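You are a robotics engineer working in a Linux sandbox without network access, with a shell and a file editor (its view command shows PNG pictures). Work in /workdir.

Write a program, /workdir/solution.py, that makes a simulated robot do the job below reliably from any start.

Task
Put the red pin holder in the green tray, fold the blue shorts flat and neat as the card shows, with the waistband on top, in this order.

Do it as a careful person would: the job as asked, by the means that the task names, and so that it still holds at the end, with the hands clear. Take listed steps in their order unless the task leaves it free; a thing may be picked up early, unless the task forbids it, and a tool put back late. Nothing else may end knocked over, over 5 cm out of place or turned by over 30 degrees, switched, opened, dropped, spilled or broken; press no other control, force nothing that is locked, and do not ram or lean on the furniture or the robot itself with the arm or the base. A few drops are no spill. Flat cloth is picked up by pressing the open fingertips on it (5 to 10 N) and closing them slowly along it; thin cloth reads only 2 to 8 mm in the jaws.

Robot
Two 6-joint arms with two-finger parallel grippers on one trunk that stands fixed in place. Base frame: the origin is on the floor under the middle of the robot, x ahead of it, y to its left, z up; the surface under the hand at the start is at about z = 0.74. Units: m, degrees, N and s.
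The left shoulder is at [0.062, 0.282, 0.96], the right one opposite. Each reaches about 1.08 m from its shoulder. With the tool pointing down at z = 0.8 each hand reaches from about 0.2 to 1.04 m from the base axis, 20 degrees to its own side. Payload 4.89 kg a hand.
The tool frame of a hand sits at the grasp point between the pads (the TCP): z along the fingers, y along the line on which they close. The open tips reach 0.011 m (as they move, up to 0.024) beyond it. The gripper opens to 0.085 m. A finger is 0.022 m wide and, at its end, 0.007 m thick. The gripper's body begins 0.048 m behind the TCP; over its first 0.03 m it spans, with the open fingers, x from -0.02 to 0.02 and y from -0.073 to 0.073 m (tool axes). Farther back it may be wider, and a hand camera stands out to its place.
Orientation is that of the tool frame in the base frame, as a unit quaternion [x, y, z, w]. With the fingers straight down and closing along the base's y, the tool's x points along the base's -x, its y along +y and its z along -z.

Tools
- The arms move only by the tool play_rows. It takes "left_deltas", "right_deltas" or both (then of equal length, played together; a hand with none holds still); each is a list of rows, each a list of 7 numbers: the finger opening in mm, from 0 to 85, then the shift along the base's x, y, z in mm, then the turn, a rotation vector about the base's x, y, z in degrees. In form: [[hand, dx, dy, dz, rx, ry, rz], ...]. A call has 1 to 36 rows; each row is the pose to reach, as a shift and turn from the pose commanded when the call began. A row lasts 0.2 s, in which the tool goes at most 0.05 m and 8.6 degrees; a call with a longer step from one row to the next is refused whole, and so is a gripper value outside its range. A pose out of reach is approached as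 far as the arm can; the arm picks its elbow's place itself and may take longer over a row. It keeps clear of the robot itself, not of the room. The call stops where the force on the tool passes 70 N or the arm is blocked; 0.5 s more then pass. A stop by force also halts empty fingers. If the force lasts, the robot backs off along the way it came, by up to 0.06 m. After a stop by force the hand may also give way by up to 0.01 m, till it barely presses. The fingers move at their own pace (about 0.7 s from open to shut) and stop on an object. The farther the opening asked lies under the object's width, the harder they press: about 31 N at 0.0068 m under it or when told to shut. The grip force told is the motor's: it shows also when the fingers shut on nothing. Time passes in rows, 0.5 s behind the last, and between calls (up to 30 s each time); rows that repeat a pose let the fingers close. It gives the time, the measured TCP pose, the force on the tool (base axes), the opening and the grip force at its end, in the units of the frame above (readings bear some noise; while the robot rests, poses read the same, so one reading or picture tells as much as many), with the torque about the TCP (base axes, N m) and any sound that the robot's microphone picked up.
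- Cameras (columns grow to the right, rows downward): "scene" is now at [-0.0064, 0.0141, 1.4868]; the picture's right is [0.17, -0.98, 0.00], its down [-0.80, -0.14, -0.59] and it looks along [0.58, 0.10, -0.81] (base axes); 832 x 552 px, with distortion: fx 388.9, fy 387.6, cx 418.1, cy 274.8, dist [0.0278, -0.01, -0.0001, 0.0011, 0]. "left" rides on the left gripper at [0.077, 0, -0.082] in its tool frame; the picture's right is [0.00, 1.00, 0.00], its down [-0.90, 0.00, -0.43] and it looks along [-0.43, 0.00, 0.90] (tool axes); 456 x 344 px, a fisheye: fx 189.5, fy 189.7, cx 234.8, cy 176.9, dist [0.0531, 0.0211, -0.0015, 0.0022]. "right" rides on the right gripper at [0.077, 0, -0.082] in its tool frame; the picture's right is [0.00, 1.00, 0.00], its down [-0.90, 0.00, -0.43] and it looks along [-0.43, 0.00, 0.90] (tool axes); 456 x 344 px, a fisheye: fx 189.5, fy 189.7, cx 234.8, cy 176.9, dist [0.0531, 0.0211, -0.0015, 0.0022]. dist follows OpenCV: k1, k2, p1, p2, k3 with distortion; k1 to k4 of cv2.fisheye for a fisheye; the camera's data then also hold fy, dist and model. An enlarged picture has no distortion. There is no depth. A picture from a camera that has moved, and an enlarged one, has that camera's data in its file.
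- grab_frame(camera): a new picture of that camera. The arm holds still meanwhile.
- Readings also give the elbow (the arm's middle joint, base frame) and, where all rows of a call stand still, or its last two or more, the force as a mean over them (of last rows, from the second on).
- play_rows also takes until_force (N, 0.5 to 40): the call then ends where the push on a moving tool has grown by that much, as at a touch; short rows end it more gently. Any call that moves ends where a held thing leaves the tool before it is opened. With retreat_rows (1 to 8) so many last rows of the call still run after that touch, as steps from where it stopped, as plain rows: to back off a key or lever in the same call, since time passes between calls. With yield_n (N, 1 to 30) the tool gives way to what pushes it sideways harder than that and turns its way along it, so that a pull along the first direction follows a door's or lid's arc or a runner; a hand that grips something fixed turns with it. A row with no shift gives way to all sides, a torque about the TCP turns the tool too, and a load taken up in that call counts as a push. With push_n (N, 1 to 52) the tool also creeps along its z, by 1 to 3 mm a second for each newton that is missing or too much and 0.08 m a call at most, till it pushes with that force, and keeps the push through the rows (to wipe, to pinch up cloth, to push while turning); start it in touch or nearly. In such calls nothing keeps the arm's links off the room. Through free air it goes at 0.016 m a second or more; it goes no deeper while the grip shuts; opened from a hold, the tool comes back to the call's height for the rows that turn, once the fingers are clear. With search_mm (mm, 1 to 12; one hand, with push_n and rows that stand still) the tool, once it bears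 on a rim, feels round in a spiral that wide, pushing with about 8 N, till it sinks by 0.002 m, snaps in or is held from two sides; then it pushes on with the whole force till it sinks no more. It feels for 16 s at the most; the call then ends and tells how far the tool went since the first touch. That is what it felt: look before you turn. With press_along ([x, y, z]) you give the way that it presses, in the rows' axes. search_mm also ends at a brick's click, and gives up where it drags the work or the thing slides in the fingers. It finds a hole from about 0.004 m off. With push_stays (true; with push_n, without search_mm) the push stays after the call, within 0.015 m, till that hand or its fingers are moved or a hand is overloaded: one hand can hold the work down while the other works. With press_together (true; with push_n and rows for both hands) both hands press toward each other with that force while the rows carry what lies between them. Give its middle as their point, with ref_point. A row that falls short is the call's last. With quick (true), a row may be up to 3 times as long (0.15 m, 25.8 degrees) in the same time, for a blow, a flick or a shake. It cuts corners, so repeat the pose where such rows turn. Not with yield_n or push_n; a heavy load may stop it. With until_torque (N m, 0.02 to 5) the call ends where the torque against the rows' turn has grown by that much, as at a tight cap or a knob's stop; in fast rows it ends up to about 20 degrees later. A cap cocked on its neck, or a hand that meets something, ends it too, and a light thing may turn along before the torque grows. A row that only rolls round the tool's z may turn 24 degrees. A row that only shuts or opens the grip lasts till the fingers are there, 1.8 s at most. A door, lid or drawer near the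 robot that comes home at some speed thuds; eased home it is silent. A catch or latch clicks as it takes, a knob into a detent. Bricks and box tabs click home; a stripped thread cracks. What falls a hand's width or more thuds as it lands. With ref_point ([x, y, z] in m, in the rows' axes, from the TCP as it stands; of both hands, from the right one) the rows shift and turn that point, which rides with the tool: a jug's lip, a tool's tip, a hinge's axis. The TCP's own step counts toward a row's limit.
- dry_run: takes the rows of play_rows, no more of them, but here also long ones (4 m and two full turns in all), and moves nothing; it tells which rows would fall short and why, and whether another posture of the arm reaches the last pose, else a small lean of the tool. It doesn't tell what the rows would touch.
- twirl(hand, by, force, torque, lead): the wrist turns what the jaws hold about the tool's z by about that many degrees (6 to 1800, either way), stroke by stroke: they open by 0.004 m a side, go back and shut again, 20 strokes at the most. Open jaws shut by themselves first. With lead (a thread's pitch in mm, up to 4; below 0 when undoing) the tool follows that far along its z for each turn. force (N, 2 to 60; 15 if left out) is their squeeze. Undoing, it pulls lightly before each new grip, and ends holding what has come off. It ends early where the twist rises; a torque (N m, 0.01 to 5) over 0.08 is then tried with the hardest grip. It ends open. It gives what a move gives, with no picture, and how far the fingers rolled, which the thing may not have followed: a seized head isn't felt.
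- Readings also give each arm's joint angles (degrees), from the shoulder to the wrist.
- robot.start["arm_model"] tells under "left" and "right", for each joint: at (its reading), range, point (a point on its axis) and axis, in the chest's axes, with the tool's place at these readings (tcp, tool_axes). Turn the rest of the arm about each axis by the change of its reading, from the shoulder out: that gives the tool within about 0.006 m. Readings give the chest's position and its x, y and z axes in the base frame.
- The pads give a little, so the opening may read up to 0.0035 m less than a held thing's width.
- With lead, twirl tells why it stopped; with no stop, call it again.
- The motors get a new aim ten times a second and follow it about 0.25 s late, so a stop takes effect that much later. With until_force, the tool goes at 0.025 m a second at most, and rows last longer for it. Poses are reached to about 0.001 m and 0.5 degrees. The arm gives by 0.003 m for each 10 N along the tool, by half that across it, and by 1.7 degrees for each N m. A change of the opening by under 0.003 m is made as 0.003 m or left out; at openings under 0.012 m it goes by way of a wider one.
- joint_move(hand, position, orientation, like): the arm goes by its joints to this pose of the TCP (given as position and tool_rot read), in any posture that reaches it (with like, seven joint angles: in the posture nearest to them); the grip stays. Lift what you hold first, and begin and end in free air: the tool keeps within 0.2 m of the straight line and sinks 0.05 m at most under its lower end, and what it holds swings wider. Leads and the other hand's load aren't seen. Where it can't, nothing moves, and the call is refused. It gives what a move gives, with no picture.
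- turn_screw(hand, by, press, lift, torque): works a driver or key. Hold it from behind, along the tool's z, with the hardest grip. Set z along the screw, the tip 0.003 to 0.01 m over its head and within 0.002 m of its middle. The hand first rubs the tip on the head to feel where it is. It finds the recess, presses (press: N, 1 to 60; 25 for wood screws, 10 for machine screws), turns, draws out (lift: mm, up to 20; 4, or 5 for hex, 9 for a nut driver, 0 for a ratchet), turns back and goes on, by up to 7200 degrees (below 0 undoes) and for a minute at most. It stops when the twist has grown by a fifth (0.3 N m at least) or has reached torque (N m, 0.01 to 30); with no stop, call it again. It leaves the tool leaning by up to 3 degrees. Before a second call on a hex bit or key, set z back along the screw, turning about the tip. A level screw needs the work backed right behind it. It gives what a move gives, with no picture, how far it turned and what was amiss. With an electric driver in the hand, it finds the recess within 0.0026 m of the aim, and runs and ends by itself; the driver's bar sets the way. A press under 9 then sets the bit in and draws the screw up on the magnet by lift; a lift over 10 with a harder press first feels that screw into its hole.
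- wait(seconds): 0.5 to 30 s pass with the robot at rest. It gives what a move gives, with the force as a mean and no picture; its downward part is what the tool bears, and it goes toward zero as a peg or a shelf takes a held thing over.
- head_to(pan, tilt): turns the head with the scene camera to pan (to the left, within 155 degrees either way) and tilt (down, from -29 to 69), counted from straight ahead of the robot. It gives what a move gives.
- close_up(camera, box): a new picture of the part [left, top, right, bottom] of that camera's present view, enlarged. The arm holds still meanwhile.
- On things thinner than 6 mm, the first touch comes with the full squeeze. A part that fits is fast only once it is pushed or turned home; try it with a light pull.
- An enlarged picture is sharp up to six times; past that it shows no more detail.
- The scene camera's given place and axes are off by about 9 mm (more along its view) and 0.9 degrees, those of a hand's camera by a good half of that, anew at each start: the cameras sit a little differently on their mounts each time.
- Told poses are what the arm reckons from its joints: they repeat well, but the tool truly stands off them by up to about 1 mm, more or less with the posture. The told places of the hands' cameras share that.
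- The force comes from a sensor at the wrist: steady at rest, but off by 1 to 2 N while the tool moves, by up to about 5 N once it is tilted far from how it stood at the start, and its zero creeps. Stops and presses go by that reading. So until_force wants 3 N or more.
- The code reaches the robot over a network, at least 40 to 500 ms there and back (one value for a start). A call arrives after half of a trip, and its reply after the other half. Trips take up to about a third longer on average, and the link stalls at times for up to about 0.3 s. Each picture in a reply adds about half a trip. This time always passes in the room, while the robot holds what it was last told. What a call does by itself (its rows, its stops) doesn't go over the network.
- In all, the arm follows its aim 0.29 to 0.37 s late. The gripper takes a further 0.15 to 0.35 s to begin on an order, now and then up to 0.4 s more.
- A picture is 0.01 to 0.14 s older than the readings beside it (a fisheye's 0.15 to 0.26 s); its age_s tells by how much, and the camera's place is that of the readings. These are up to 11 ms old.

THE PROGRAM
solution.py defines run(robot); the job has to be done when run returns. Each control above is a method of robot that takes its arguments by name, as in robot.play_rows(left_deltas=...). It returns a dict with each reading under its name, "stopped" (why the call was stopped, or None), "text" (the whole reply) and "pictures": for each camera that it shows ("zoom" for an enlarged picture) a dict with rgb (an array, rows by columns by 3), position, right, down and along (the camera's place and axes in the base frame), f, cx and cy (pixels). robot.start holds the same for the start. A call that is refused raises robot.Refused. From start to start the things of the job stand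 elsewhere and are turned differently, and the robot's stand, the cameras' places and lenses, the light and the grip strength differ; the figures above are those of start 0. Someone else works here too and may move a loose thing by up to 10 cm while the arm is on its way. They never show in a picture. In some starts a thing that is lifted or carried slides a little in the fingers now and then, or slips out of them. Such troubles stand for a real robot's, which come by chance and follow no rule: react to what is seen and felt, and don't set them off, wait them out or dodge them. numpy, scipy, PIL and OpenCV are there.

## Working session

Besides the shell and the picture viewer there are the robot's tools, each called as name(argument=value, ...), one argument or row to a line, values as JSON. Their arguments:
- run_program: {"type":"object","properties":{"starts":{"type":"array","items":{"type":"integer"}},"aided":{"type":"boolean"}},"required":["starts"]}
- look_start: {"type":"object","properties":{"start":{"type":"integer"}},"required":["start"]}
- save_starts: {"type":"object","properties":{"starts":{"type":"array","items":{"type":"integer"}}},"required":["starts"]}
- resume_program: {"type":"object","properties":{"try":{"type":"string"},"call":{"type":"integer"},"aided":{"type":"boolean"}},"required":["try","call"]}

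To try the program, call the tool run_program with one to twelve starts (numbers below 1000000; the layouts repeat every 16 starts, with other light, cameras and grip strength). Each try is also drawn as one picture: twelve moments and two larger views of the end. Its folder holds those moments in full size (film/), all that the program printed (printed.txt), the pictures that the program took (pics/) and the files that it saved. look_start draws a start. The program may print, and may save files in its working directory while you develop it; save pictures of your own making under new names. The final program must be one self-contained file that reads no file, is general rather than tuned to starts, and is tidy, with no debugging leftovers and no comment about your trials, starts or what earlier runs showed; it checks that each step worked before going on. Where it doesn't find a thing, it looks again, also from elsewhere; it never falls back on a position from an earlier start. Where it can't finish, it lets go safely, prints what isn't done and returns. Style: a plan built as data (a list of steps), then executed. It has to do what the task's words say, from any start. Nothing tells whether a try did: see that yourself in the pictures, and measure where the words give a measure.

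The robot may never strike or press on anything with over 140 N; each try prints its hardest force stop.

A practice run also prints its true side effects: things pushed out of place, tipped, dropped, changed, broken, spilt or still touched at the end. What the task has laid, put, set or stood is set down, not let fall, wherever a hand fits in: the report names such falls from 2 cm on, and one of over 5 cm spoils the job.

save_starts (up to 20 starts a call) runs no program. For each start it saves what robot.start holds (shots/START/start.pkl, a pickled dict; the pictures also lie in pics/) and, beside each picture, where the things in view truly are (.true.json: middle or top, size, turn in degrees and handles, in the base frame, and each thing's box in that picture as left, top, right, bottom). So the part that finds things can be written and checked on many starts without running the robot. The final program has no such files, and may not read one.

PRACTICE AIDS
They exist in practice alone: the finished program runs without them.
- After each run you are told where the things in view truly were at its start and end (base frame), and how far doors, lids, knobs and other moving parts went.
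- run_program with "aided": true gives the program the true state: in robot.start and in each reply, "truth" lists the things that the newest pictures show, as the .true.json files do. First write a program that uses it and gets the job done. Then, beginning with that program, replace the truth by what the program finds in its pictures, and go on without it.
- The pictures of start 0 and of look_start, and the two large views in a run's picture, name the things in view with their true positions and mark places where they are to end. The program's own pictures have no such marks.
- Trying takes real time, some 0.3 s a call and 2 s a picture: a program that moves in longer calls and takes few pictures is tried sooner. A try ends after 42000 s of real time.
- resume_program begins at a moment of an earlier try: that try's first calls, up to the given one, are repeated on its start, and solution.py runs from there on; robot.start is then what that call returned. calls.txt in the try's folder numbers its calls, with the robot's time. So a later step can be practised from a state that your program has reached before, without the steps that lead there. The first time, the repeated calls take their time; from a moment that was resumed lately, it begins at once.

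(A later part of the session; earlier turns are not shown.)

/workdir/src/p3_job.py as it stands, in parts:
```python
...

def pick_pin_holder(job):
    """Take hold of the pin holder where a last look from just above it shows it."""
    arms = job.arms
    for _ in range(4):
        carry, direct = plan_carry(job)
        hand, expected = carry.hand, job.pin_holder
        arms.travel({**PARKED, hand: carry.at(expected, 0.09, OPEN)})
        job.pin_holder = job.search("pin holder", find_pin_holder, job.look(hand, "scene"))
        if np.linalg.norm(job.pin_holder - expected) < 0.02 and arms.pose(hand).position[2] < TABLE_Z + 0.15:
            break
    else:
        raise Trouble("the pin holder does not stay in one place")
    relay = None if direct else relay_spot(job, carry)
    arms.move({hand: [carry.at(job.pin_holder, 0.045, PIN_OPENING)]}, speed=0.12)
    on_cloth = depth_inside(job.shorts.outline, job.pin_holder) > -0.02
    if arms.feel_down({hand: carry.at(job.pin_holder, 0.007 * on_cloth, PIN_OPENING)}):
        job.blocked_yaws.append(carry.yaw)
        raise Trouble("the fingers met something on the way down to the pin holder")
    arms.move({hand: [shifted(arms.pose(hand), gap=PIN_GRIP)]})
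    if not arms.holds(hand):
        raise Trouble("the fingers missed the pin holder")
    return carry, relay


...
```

run_program(
  starts=[288,304,320,336,352,368,297,313,329,345,361,377],
  aided=true,
)

```text
start 288: the program ran to its end; ended at 62 s after 40 calls; force stops 0; side effects: none; picture: runs/017_start288/film.png
truly, at the start (base frame, m): red pin holder middle [0.605, -0.266, 0.758], turned -45.0 degrees; green tray top [0.486, 0.463, 0.744], turned -79.0 degrees; blue shorts middle [0.547, 0.08, 0.743], its own corners (two of the hem, then the upper outer ends) [[0.366, 0.32, 0.748], [0.365, -0.16, 0.748], [0.729, -0.068, 0.748], [0.729, 0.224, 0.752]], the middle of its top edge [0.73, 0.08, 0.742], 100% lying open; green tray middle [0.486, 0.463, 0.752], turned -79.0 degrees; tissue paper pack middle [0.935, 0.51, 0.752], turned -92.0 degrees; folding card middle [0.881, 0.085, 0.873], turned -89.0 degrees
truly, at the end (base frame, m): red pin holder middle [0.49, 0.465, 0.762], turned -45.0 degrees; green tray top [0.486, 0.463, 0.744], turned -79.0 degrees; blue shorts middle [0.547, 0.08, 0.743], its own corners (two of the hem, then the upper outer ends) [[0.366, 0.32, 0.748], [0.365, -0.16, 0.748], [0.729, -0.068, 0.748], [0.729, 0.224, 0.752]], the middle of its top edge [0.73, 0.08, 0.742], 100% lying open; green tray middle [0.486, 0.463, 0.752], turned -79.0 degrees
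put the pin holder in the tray: a move was stopped (stopped in row 5 (left hand): the held thing left the tool; the commanded pose is now the measured one)
Done: the folded shorts are 0.478 m wide and 0.371 m long.
real 204 s

start 304: the program ran to its end; ended at 69 s after 43 calls; force stops 0; side effects: none; picture: runs/017_start304/film.png
truly, at the start (base frame, m): red pin holder middle [0.605, -0.266, 0.758], turned -45.0 degrees; green tray top [0.486, 0.463, 0.744], turned -79.0 degrees; blue shorts middle [0.547, 0.08, 0.743], its own corners (two of the hem, then the upper outer ends) [[0.366, 0.32, 0.748], [0.365, -0.16, 0.748], [0.729, -0.068, 0.748], [0.729, 0.224, 0.752]], the middle of its top edge [0.73, 0.08, 0.742], 100% lying open; folding card middle [0.881, 0.085, 0.873], turned -89.0 degrees; green tray middle [0.486, 0.463, 0.752], turned -79.0 degrees; paper bag pack middle [0.935, -0.31, 0.755], turned -88.0 degrees; tissue paper pack middle [0.935, 0.51, 0.752], turned -92.0 degrees
truly, at the end (base frame, m): red pin holder middle [0.489, 0.465, 0.762], turned -45.0 degrees; green tray top [0.486, 0.463, 0.744], turned -79.0 degrees; blue shorts middle [0.547, 0.08, 0.743], its own corners (two of the hem, then the upper outer ends) [[0.366, 0.321, 0.747], [0.365, -0.16, 0.747], [0.73, -0.068, 0.747], [0.729, 0.224, 0.751]], the middle of its top edge [0.73, 0.08, 0.742], 100% lying open; green tray middle [0.486, 0.463, 0.752], turned -79.0 degrees
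put the pin holder in the tray: the pin holder slipped out of the fingers
Done: the folded shorts are 0.478 m wide and 0.371 m long.
real 251 s

start 320: the program ran to its end; ended at 77 s after 43 calls; force stops 0; side effects: none; picture: runs/017_start320/film.png
truly, at the start (base frame, m): red pin holder middle [0.605, -0.266, 0.758], turned -45.0 degrees; green tray top [0.486, 0.463, 0.744], turned -79.0 degrees; blue shorts middle [0.547, 0.08, 0.743], its own corners (two of the hem, then the upper outer ends) [[0.366, 0.32, 0.748], [0.365, -0.16, 0.748], [0.729, -0.068, 0.748], [0.729, 0.224, 0.752]], the middle of its top edge [0.73, 0.08, 0.742], 100% lying open; green tray middle [0.486, 0.463, 0.752], turned -79.0 degrees
truly, at the end (base frame, m): red pin holder middle [0.487, 0.467, 0.762], turned -44.0 degrees; green tray top [0.486, 0.463, 0.744], turned -79.0 degrees; blue shorts middle [0.547, 0.08, 0.743], its own corners (two of the hem, then the upper outer ends) [[0.366, 0.321, 0.747], [0.365, -0.16, 0.747], [0.73, -0.068, 0.747], [0.729, 0.224, 0.751]], the middle of its top edge [0.73, 0.08, 0.742], 100% lying open; green tray middle [0.486, 0.463, 0.752], turned -79.0 degrees
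put the pin holder in the tray: the pin holder slipped out of the fingers
Done: the folded shorts are 0.481 m wide and 0.373 m long.
real 281 s

start 336: the program ran to its end; ended at 70 s after 42 calls; force stops 0; side effects: none; picture: runs/017_start336/film.png
truly, at the start (base frame, m): red pin holder middle [0.605, -0.266, 0.758], turned -45.0 degrees; green tray top [0.486, 0.463, 0.744], turned -79.0 degrees; blue shorts middle [0.547, 0.08, 0.743], its own corners (two of the hem, then the upper outer ends) [[0.366, 0.32, 0.748], [0.365, -0.16, 0.748], [0.729, -0.068, 0.748], [0.729, 0.224, 0.752]], the middle of its top edge [0.73, 0.08, 0.742], 100% lying open; green tray middle [0.486, 0.463, 0.752], turned -79.0 degrees; folding card middle [0.881, 0.085, 0.873], turned -89.0 degrees
truly, at the end (base frame, m): red pin holder middle [0.486, 0.463, 0.762], turned -56.0 degrees; green tray top [0.486, 0.463, 0.744], turned -79.0 degrees; blue shorts middle [0.547, 0.08, 0.743], its own corners (two of the hem, then the upper outer ends) [[0.366, 0.321, 0.747], [0.365, -0.16, 0.747], [0.73, -0.069, 0.746], [0.729, 0.224, 0.751]], the middle of its top edge [0.73, 0.08, 0.742], 100% lying open; green tray middle [0.486, 0.463, 0.752], turned -79.0 degrees
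put the pin holder in the tray: the pin holder slipped out of the fingers
Done: the folded shorts are 0.479 m wide and 0.370 m long.
real 246 s

start 352: the program ran to its end; ended at 79 s after 42 calls; force stops 0; side effects: none; picture: runs/017_start352/film.png
truly, at the start (base frame, m): red pin holder middle [0.605, -0.266, 0.758], turned -45.0 degrees; green tray top [0.486, 0.463, 0.744], turned -79.0 degrees; blue shorts middle [0.547, 0.08, 0.743], its own corners (two of the hem, then the upper outer ends) [[0.366, 0.32, 0.748], [0.365, -0.16, 0.748], [0.729, -0.068, 0.748], [0.729, 0.224, 0.752]], the middle of its top edge [0.73, 0.08, 0.742], 100% lying open; green tray middle [0.486, 0.463, 0.752], turned -79.0 degrees; folding card middle [0.881, 0.085, 0.873], turned -89.0 degrees
truly, at the end (base frame, m): red pin holder middle [0.473, 0.463, 0.762], turned -45.0 degrees; green tray top [0.486, 0.463, 0.744], turned -79.0 degrees; blue shorts middle [0.547, 0.08, 0.743], its own corners (two of the hem, then the upper outer ends) [[0.366, 0.32, 0.748], [0.365, -0.16, 0.748], [0.729, -0.068, 0.748], [0.729, 0.224, 0.752]], the middle of its top edge [0.73, 0.08, 0.742], 100% lying open; green tray middle [0.486, 0.463, 0.752], turned -79.0 degrees
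put the pin holder in the tray: the pin holder slipped out of the fingers
Done: the folded shorts are 0.479 m wide and 0.374 m long.
real 250 s

start 368: the program ran to its end; ended at 63 s after 43 calls; force stops 0; side effects: none; picture: runs/017_start368/film.png
truly, at the start (base frame, m): red pin holder middle [0.605, -0.266, 0.758], turned -45.0 degrees; green tray top [0.486, 0.463, 0.744], turned -79.0 degrees; blue shorts middle [0.547, 0.08, 0.743], its own corners (two of the hem, then the upper outer ends) [[0.366, 0.32, 0.748], [0.365, -0.16, 0.748], [0.729, -0.068, 0.748], [0.729, 0.224, 0.752]], the middle of its top edge [0.73, 0.08, 0.742], 100% lying open; green tray middle [0.486, 0.463, 0.752], turned -79.0 degrees; folding card middle [0.881, 0.085, 0.873], turned -89.0 degrees
truly, at the end (base frame, m): red pin holder middle [0.487, 0.464, 0.762], turned -49.0 degrees; green tray top [0.486, 0.463, 0.744], turned -79.0 degrees; blue shorts middle [0.547, 0.08, 0.743], its own corners (two of the hem, then the upper outer ends) [[0.366, 0.321, 0.747], [0.365, -0.16, 0.747], [0.73, -0.068, 0.747], [0.729, 0.224, 0.751]], the middle of its top edge [0.73, 0.08, 0.742], 100% lying open; green tray middle [0.486, 0.463, 0.752], turned -79.0 degrees
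put the pin holder in the tray: the pin holder slipped out of the fingers
Done: the folded shorts are 0.479 m wide and 0.371 m long.
real 230 s

start 297: the program ran to its end; ended at 93 s after 49 calls; force stops 0; side effects: none; picture: runs/017_start297/film.png
truly, at the start (base frame, m): red pin holder middle [0.812, -0.385, 0.758], turned -174.0 degrees; green tray top [0.618, 0.301, 0.744], turned -104.0 degrees; blue shorts middle [0.713, -0.059, 0.743], its own corners (two of the hem, then the upper outer ends) [[0.547, 0.192, 0.748], [0.518, -0.287, 0.748], [0.886, -0.217, 0.748], [0.904, 0.074, 0.751]], the middle of its top edge [0.896, -0.07, 0.742], 100% lying open; green tray middle [0.618, 0.301, 0.752], turned -104.0 degrees
truly, at the end (base frame, m): red pin holder middle [0.618, 0.302, 0.762], turned -168.0 degrees; green tray top [0.618, 0.301, 0.744], turned -104.0 degrees; blue shorts middle [0.636, -0.068, 0.743], its own corners (two of the hem, then the upper outer ends) [[0.454, 0.172, 0.746], [0.454, -0.309, 0.746], [0.818, -0.217, 0.746], [0.818, 0.076, 0.751]], the middle of its top edge [0.819, -0.069, 0.742], 100% lying open
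put the pin holder in the tray: the pin holder slipped out of the fingers
Done: the folded shorts are 0.478 m wide and 0.371 m long.
real 399 s

start 313: the program ran to its end; ended at 86 s after 49 calls; force stops 0; side effects: none; picture: runs/017_start313/film.png
truly, at the start (base frame, m): red pin holder middle [0.812, -0.385, 0.758], turned -174.0 degrees; green tray top [0.618, 0.301, 0.744], turned -104.0 degrees; blue shorts middle [0.713, -0.059, 0.743], its own corners (two of the hem, then the upper outer ends) [[0.547, 0.192, 0.748], [0.518, -0.287, 0.748], [0.886, -0.217, 0.748], [0.904, 0.074, 0.751]], the middle of its top edge [0.896, -0.07, 0.742], 100% lying open; green tray middle [0.618, 0.301, 0.752], turned -104.0 degrees; tissue paper pack middle [1.035, 0.36, 0.752], turned -92.0 degrees
truly, at the end (base frame, m): red pin holder middle [0.622, 0.301, 0.762], turned -167.0 degrees; green tray top [0.618, 0.301, 0.744], turned -104.0 degrees; blue shorts middle [0.635, -0.067, 0.743], its own corners (two of the hem, then the upper outer ends) [[0.453, 0.173, 0.746], [0.454, -0.308, 0.746], [0.818, -0.215, 0.747], [0.817, 0.078, 0.751]], the middle of its top edge [0.818, -0.067, 0.742], 100% lying open
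put the pin holder in the tray: the pin holder slipped out of the fingers
Done: the folded shorts are 0.479 m wide and 0.371 m long.
real 376 s

start 329: the program ran to its end; ended at 89 s after 56 calls; force stops 0; side effects: red pin holder was let fall 3 cm into its place; picture: runs/017_start329/film.png
truly, at the start (base frame, m): red pin holder middle [0.812, -0.385, 0.758], turned -174.0 degrees; green tray top [0.618, 0.301, 0.744], turned -104.0 degrees; blue shorts middle [0.713, -0.059, 0.743], its own corners (two of the hem, then the upper outer ends) [[0.547, 0.192, 0.748], [0.518, -0.287, 0.748], [0.886, -0.217, 0.748], [0.904, 0.074, 0.751]], the middle of its top edge [0.896, -0.07, 0.742], 100% lying open; green tray middle [0.618, 0.301, 0.752], turned -104.0 degrees; tissue paper pack middle [1.035, 0.36, 0.752], turned -92.0 degrees
truly, at the end (base frame, m): red pin holder middle [0.914, -0.108, 0.765], turned -109.0 degrees; green tray top [0.618, 0.301, 0.744], turned -104.0 degrees; blue shorts middle [0.713, -0.059, 0.743], its own corners (two of the hem, then the upper outer ends) [[0.547, 0.192, 0.747], [0.518, -0.288, 0.747], [0.886, -0.218, 0.747], [0.904, 0.074, 0.751]], the middle of its top edge [0.896, -0.07, 0.742], 100% lying open
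put the pin holder in the tray: the fingers missed the pin holder
put the pin holder in the tray: the pin holder slipped out of the fingers
Not done (the pin holder is not to be seen): put the pin holder in the tray; bring the shorts within reach
real 291 s

start 345: the program ran to its end; ended at 120 s after 72 calls; force stops 0; side effects: none; picture: runs/017_start345/film.png
truly, at the start (base frame, m): red pin holder middle [0.812, -0.385, 0.758], turned -174.0 degrees; green tray top [0.618, 0.301, 0.744], turned -104.0 degrees; blue shorts middle [0.713, -0.059, 0.743], its own corners (two of the hem, then the upper outer ends) [[0.547, 0.192, 0.748], [0.518, -0.287, 0.748], [0.886, -0.217, 0.748], [0.904, 0.074, 0.751]], the middle of its top edge [0.896, -0.07, 0.742], 100% lying open; green tray middle [0.618, 0.301, 0.752], turned -104.0 degrees
truly, at the end (base frame, m): red pin holder middle [0.62, 0.302, 0.762], turned -171.0 degrees; green tray top [0.618, 0.301, 0.744], turned -104.0 degrees; blue shorts middle [0.637, -0.066, 0.743], its own corners (two of the hem, then the upper outer ends) [[0.453, 0.173, 0.746], [0.457, -0.306, 0.748], [0.821, -0.213, 0.746], [0.817, 0.081, 0.751]], the middle of its top edge [0.82, -0.064, 0.742], 100% lying open
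put the pin holder in the tray: the pin holder slipped out of the fingers
put the pin holder in the tray: a move was stopped (stopped in row 6 (left hand): the held thing left the tool; the commanded pose is now the measured one)
Done: the folded shorts are 0.479 m wide and 0.372 m long.
real 455 s

start 361: the program ran to its end; ended at 74 s after 47 calls; force stops 0; side effects: none; picture: runs/017_start361/film.png
truly, at the start (base frame, m): red pin holder middle [0.812, -0.385, 0.758], turned -174.0 degrees; green tray top [0.618, 0.301, 0.744], turned -104.0 degrees; blue shorts middle [0.713, -0.059, 0.743], its own corners (two of the hem, then the upper outer ends) [[0.547, 0.192, 0.748], [0.518, -0.287, 0.748], [0.886, -0.217, 0.748], [0.904, 0.074, 0.751]], the middle of its top edge [0.896, -0.07, 0.742], 100% lying open; green tray middle [0.618, 0.301, 0.752], turned -104.0 degrees; tissue paper pack middle [1.035, 0.36, 0.752], turned -92.0 degrees
truly, at the end (base frame, m): red pin holder middle [0.62, 0.275, 0.769], turned 166.0 degrees; green tray top [0.618, 0.301, 0.744], turned -104.0 degrees; blue shorts middle [0.638, -0.067, 0.743], its own corners (two of the hem, then the upper outer ends) [[0.455, 0.173, 0.746], [0.458, -0.308, 0.746], [0.822, -0.214, 0.747], [0.819, 0.079, 0.751]], the middle of its top edge [0.821, -0.065, 0.742], 100% lying open
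put the pin holder in the tray: the pin holder slipped out of the fingers
Done: the folded shorts are 0.478 m wide and 0.375 m long.
real 320 s

start 377: the program ran to its end; ended at 76 s after 48 calls; force stops 0; side effects: none; picture: runs/017_start377/film.png
truly, at the start (base frame, m): red pin holder middle [0.812, -0.385, 0.758], turned -174.0 degrees; green tray top [0.618, 0.301, 0.744], turned -104.0 degrees; blue shorts middle [0.713, -0.059, 0.743], its own corners (two of the hem, then the upper outer ends) [[0.547, 0.192, 0.748], [0.518, -0.287, 0.748], [0.886, -0.217, 0.748], [0.904, 0.074, 0.751]], the middle of its top edge [0.896, -0.07, 0.742], 100% lying open; green tray middle [0.618, 0.301, 0.752], turned -104.0 degrees
truly, at the end (base frame, m): red pin holder middle [0.618, 0.3, 0.762], turned -170.0 degrees; green tray top [0.618, 0.301, 0.744], turned -104.0 degrees; blue shorts middle [0.636, -0.067, 0.743], its own corners (two of the hem, then the upper outer ends) [[0.453, 0.173, 0.745], [0.454, -0.308, 0.745], [0.819, -0.215, 0.747], [0.817, 0.078, 0.751]], the middle of its top edge [0.819, -0.067, 0.742], 100% lying open
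put the pin holder in the tray: the pin holder slipped out of the fingers
Done: the folded shorts are 0.476 m wide and 0.369 m long.
real 346 s
```

```bash
cd /workdir; for s in 329 345 288 361; do echo "--- $s"; sed -n '/== put/,/== bring/p' runs/017_start$s/log.txt | grep -v "^    T" | sed 's/move_pin_holder>//; s/pick_pin_holder/pick/; s/real [0-9]* //; s/F\[[^]]*\] //g' | cut -c1-150; done | head -120
```

```text
--- 329
== put the pin holder in the tray
pick>travel>move t=14.5 | l [0.4196, 0.6398, 1.0515] g85.1/0 | r [0.8039, -0.3833, 0.8559] g85.1/0 
pick>move t=17.6 | r [0.8049, -0.3833, 0.811] g74.4/0 
pick>feel_down t=20.5 | r [0.8054, -0.384, 0.7659] g74.4/0 
pick>move t=22.2 | r [0.8054, -0.384, 0.7658] g38.1/0 
let_go t=24.7 | l [0.4199, 0.6397, 1.0514] g85.1/0 | r [0.8049, -0.3839, 0.83] g57.9/0 
find_pin_holder_again>look_wide>move t=26.9 | l [0.4201, 0.6397, 1.0595] g85.1/0 | r [0.8053, -0.3844, 1.0605] g57.9/0 
find_pin_holder_again>look_wide>travel>move t=31.1 | l [0.7155, 0.2421, 1.0608] g85.1/0 | r [0.7157, -0.3584, 1.0607] g85.1/0 
pick>travel>move t=37.2 | l [0.4199, 0.6397, 1.0512] g85.1/0 | r [0.711, -0.3941, 0.8564] g85.1/0 
pick>move t=40.3 | r [0.7103, -0.3951, 0.8104] g73.9/0 
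pick>feel_down t=43.0 | r [0.7107, -0.3946, 0.7657] g73.9/0 
pick>move t=44.7 | r [0.7107, -0.3947, 0.7659] g49.6/39 
move t=48.5 | r [0.8698, -0.0689, 0.8054] g49.6/39 
move_pin_holder t=50.2 | r [0.871, -0.0686, 0.8059] g62.4/0 
    DROP 2 [ 0.875 -0.069]
move_pin_holder t=52.7 | r [0.8707, -0.0688, 0.8459] g38.4/0 
let_go t=54.4 | l [0.4204, 0.6389, 1.0514] g85.1/0 | r [0.8707, -0.0687, 0.8459] g58.4/0 
find_pin_holder_again>look_wide>move t=56.4 | l [0.4207, 0.6385, 1.0604] g85.1/0 | r [0.8707, -0.0688, 1.0593] g58.4/0 
find_pin_holder_again>look_wide>travel>move t=60.6 | l [0.715, 0.2421, 1.0603] g85.1/0 | r [0.7155, -0.3583, 1.0618] g85.1/0 
find_pin_holder_again>search>look_wide>move t=65.0 | l [0.715, 0.2421, 1.0603] g85.1/0 | r [0.7156, -0.3585, 1.0599] g85.1/0 
find_pin_holder_again>search>look_wide>travel>move t=67.4 | l [0.5995, 0.2991, 1.0606] g85.1/0 | r [0.6013, -0.3004, 1.0613] g85.1/0 
find_pin_holder_again>search>look_wide>move t=72.6 | l [0.5997, 0.2993, 1.0595] g85.1/0 | r [0.6, -0.2997, 1.0602] g85.1/0 
find_pin_holder_again>search>look_wide>travel>move t=75.4 | l [0.7497, 0.4505, 1.0614] g85.1/0 | r [0.7492, -0.4502, 1.0611] g85.1/0 
find_pin_holder_again>search>look_wide>move t=80.9 | l [0.7495, 0.4505, 1.0605] g85.1/0 | r [0.7491, -0.4499, 1.06] g85.1/0 
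find_pin_holder_again>search>look_wide>travel>move t=83.5 | l [0.5003, 0.5497, 1.0602] g85.1/0 | r [0.5007, -0.5502, 1.0601] g85.1/0 
    state: hem [ 0.531 -0.047] -3.5 edge 0.4475 pin [ 0.7151289  -0.39479484] true [0.914, -0.108, 0.765] tray [0.6196301  0.30230394] true [0.618, 0.
let_go t=86.5 | l [0.5005, 0.5497, 1.0602] g85.1/0 | r [0.5009, -0.5501, 1.0602] g85.1/0 
 t=88.0 | l [0.4193, 0.6405, 1.0512] g85.1/0 | r [0.4197, -0.6396, 1.051] g85.1/0 
--- 345
== put the pin holder in the tray
pick>travel>move t=12.4 | l [0.4191, 0.6404, 1.0509] g85.3/0 | r [0.8045, -0.3852, 0.8554] g85.3/0 
pick>move t=14.6 | r [0.805, -0.3876, 0.8114] g74.5/0 
pick>feel_down t=17.4 | r [0.8051, -0.3875, 0.7659] g74.0/0 
pick>move t=19.0 | r [0.8051, -0.3876, 0.7661] g49.5/27 
move t=21.5 | r [0.8623, -0.1995, 0.8051] g49.5/28 
move_pin_holder t=23.1 | r [0.8624, -0.1997, 0.8062] g62.5/0 
    DROP 3 [ 0.866 -0.2  ]
move_pin_holder t=25.2 | r [0.8616, -0.2003, 0.8465] g38.5/0 
let_go t=26.7 | l [0.4195, 0.6403, 1.051] g85.3/0 | r [0.8616, -0.2003, 0.8465] g58.5/0 
find_pin_holder_again>look_wide>move t=28.5 | l [0.4195, 0.6399, 1.0592] g85.3/0 | r [0.8617, -0.2003, 1.0594] g58.5/0 
find_pin_holder_again>look_wide>travel>move t=32.5 | l [0.716, 0.2414, 1.0625] g85.3/0 | r [0.7161, -0.3584, 1.0611] g85.3/0 
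pick>travel>move t=37.5 | l [0.4204, 0.6403, 1.0501] g85.3/0 | r [0.878, -0.2071, 0.8545] g85.3/0 
pick>move t=39.5 | r [0.8789, -0.2088, 0.8089] g74.5/0 
pick>feel_down t=41.9 | r [0.8796, -0.2086, 0.7712] g74.5/0 
pick>move t=43.6 | r [0.8796, -0.2085, 0.7713] g50.0/28 
move t=47.4 | r [0.5095, -0.35, 0.8038] g50.0/27 
feel_down t=50.0 | r [0.5104, -0.3498, 0.7699] g50.0/28 ["stopped in row 9 (right hand): the force on the tool changed by as much as was asked; the co
move t=52.3 | r [0.5098, -0.3498, 0.8548] g85.3/0 
pick>travel>move t=58.6 | l [0.5056, -0.3502, 0.8537] g85.3/0 | r [0.4202, -0.6409, 1.0499] g85.3/0 
pick>move t=61.1 | l [0.5101, -0.3489, 0.8095] g74.5/0 
pick>feel_down t=63.9 | l [0.5105, -0.348, 0.7641] g74.5/0 
pick>move t=65.4 | l [0.5103, -0.3491, 0.7644] g50.0/27 
move t=67.2 | l [0.5262, -0.2523, 0.8036] g38.5/0 ['stopped in row 6 (left hand): the held thing left the tool; the commanded pose is now the measured
let_go t=68.9 | l [0.5265, -0.2521, 0.8299] g58.5/0 | r [0.4202, -0.6405, 1.0503] g85.3/0 
find_pin_holder_again>look_wide>move t=70.9 | l [0.5265, -0.2522, 1.0594] g58.5/0 | r [0.4202, -0.6404, 1.0598] g85.3/0 
find_pin_holder_again>look_wide>travel>move t=74.9 | l [0.7158, 0.2391, 1.0617] g85.3/0 | r [0.7156, -0.3608, 1.0606] g85.3/0 
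pick>travel>move t=80.8 | l [0.5259, -0.3091, 0.8548] g85.3/0 | r [0.4212, -0.6386, 1.0514] g85.3/0 
pick>move t=83.9 | l [0.5219, -0.31, 0.8087] g74.5/0 
pick>feel_down t=86.5 | l [0.5237, -0.3081, 0.7637] g74.5/0 
pick>move t=88.0 | l [0.5237, -0.308, 0.7637] g50.0/28 
move t=93.2 | l [0.6194, 0.3022, 0.8033] g50.0/28 
    drift [0.    0.004]
feel_down t=96.4 | l [0.621, 0.3031, 0.7678] g50.0/27 ["stopped in row 9 (left hand): the force on the tool changed by as much as was asked; the comma
move t=99.1 | l [0.6201, 0.302, 0.8539] g85.3/0 
    state: hem [ 0.531 -0.047] -3.8 edge 0.44999999999999996 pin [0.62135482 0.30297297] true [0.62, 0.302, 0.762] tray [0.62029397 0.30254507] true [
== bring the shorts within reach
--- 288
== put the pin holder in the tray
pick>travel>move t=12.2 | l [0.6013, -0.2659, 0.8545] g85.1/0 | r [0.4192, -0.6404, 1.0506] g85.1/0 
pick>move t=14.4 | l [0.6036, -0.2643, 0.8093] g74.4/0 
pick>feel_down t=17.1 | l [0.6038, -0.2643, 0.7642] g74.4/0 
pick>move t=18.6 | l [0.6038, -0.2643, 0.7644] g49.3/29 
move t=20.1 | l [0.5937, -0.1865, 0.8038] g38.5/0 ['stopped in row 5 (left hand): the held thing left the tool; the commanded pose is now the measured
let_go t=21.9 | l [0.5942, -0.186, 0.8299] g58.3/0 | r [0.4194, -0.6401, 1.0508] g85.1/0 
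find_pin_holder_again>look_wide>move t=23.8 | l [0.5935, -0.186, 1.06] g58.3/0 | r [0.4195, -0.6398, 1.0602] g85.1/0 
find_pin_holder_again>look_wide>travel>move t=28.0 | l [0.5498, 0.3782, 1.0609] g85.1/0 | r [0.5497, -0.2216, 1.0611] g85.1/0 
pick>travel>move t=33.8 | l [0.6024, -0.2644, 0.8543] g85.1/0 | r [0.4195, -0.6396, 1.0504] g85.1/0 
pick>move t=35.2 | l [0.6043, -0.2624, 0.8094] g74.4/0 
pick>feel_down t=38.8 | l [0.6039, -0.2623, 0.7635] g74.4/0 
pick>move t=40.3 | l [0.6039, -0.2623, 0.7637] g49.3/29 
move t=46.2 | l [0.4878, 0.4651, 0.804] g49.3/29 
    drift [0. 0.]
feel_down t=49.0 | l [0.4891, 0.4655, 0.7674] g49.3/29 ["stopped in row 9 (left hand): the force on the tool changed by as much as was asked; the comm
move t=52.0 | l [0.4882, 0.4646, 0.8541] g85.1/0 
    state: hem [0.365 0.08 ] -0.3 edge 0.35 pin [0.49209345 0.46681174] true [0.49, 0.465, 0.762] tray [0.48857459 0.46503437] true [0.486, 0.463, 0.7
== bring the shorts within reach
--- 361
== put the pin holder in the tray
pick>travel>move t=14.4 | l [0.42, 0.6397, 1.0504] g85.1/0 | r [0.8045, -0.3833, 0.8557] g85.1/0 
pick>move t=17.3 | r [0.8054, -0.3855, 0.8107] g74.3/0 
pick>feel_down t=20.1 | r [0.8055, -0.3856, 0.7662] g74.0/0 
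pick>move t=21.8 | r [0.8054, -0.3856, 0.7662] g49.7/37 
move t=27.4 | r [0.5982, 0.2357, 0.8056] g49.7/37 
move_pin_holder t=29.1 | r [0.599, 0.2367, 0.8065] g62.5/0 
    DROP 4 [0.603 0.236]
move_pin_holder t=31.5 | r [0.5987, 0.2355, 0.8452] g38.3/0 
let_go t=33.4 | l [0.4202, 0.6401, 1.0506] g85.1/0 | r [0.5986, 0.2356, 0.8452] g58.3/0 
find_pin_holder_again>look_wide>move t=35.4 | l [0.4204, 0.6403, 1.0603] g85.1/0 | r [0.5981, 0.2358, 1.0599] g58.3/0 
find_pin_holder_again>look_wide>travel>move t=40.1 | l [0.7154, 0.2419, 1.061] g85.1/0 | r [0.7166, -0.359, 1.0616] g85.1/0 
find_pin_holder_again>search>look_wide>move t=45.0 | l [0.7155, 0.241, 1.0597] g85.1/0 | r [0.7167, -0.3587, 1.06] g85.1/0 
find_pin_holder_again>search>look_wide>travel>move t=46.5 | l [0.6, 0.3, 1.0612] g85.1/0 | r [0.5997, -0.3002, 1.0606] g85.1/0 
find_pin_holder_again>search>look_wide>move t=50.5 | l [0.6006, 0.2997, 1.0597] g85.1/0 | r [0.6001, -0.3002, 1.0599] g85.1/0 
find_pin_holder_again>search>look_wide>travel>move t=52.5 | l [0.7494, 0.4506, 1.0611] g85.1/0 | r [0.7498, -0.4501, 1.0612] g85.1/0 
    state: hem [ 0.531 -0.047] -3.6 edge 0.44999999999999996 pin [0.61901975 0.27006262] true [0.62, 0.275, 0.769] tray [0.6210295  0.30161765] true [
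== bring the shorts within reach
```

```bash
cd /workdir && wc -l src/*.py && cat dev/build.sh
```

```text
  369 src/p1_see.py
  191 src/p2_move.py
  503 src/p3_job.py
 1063 total
#!/bin/bash
cd /workdir; cat src/p1_see.py src/p2_move.py src/p3_job.py "$@" > solution.py; python3 -c "import ast;ast.parse(open('solution.py').read())" && wc -l solution.py
```

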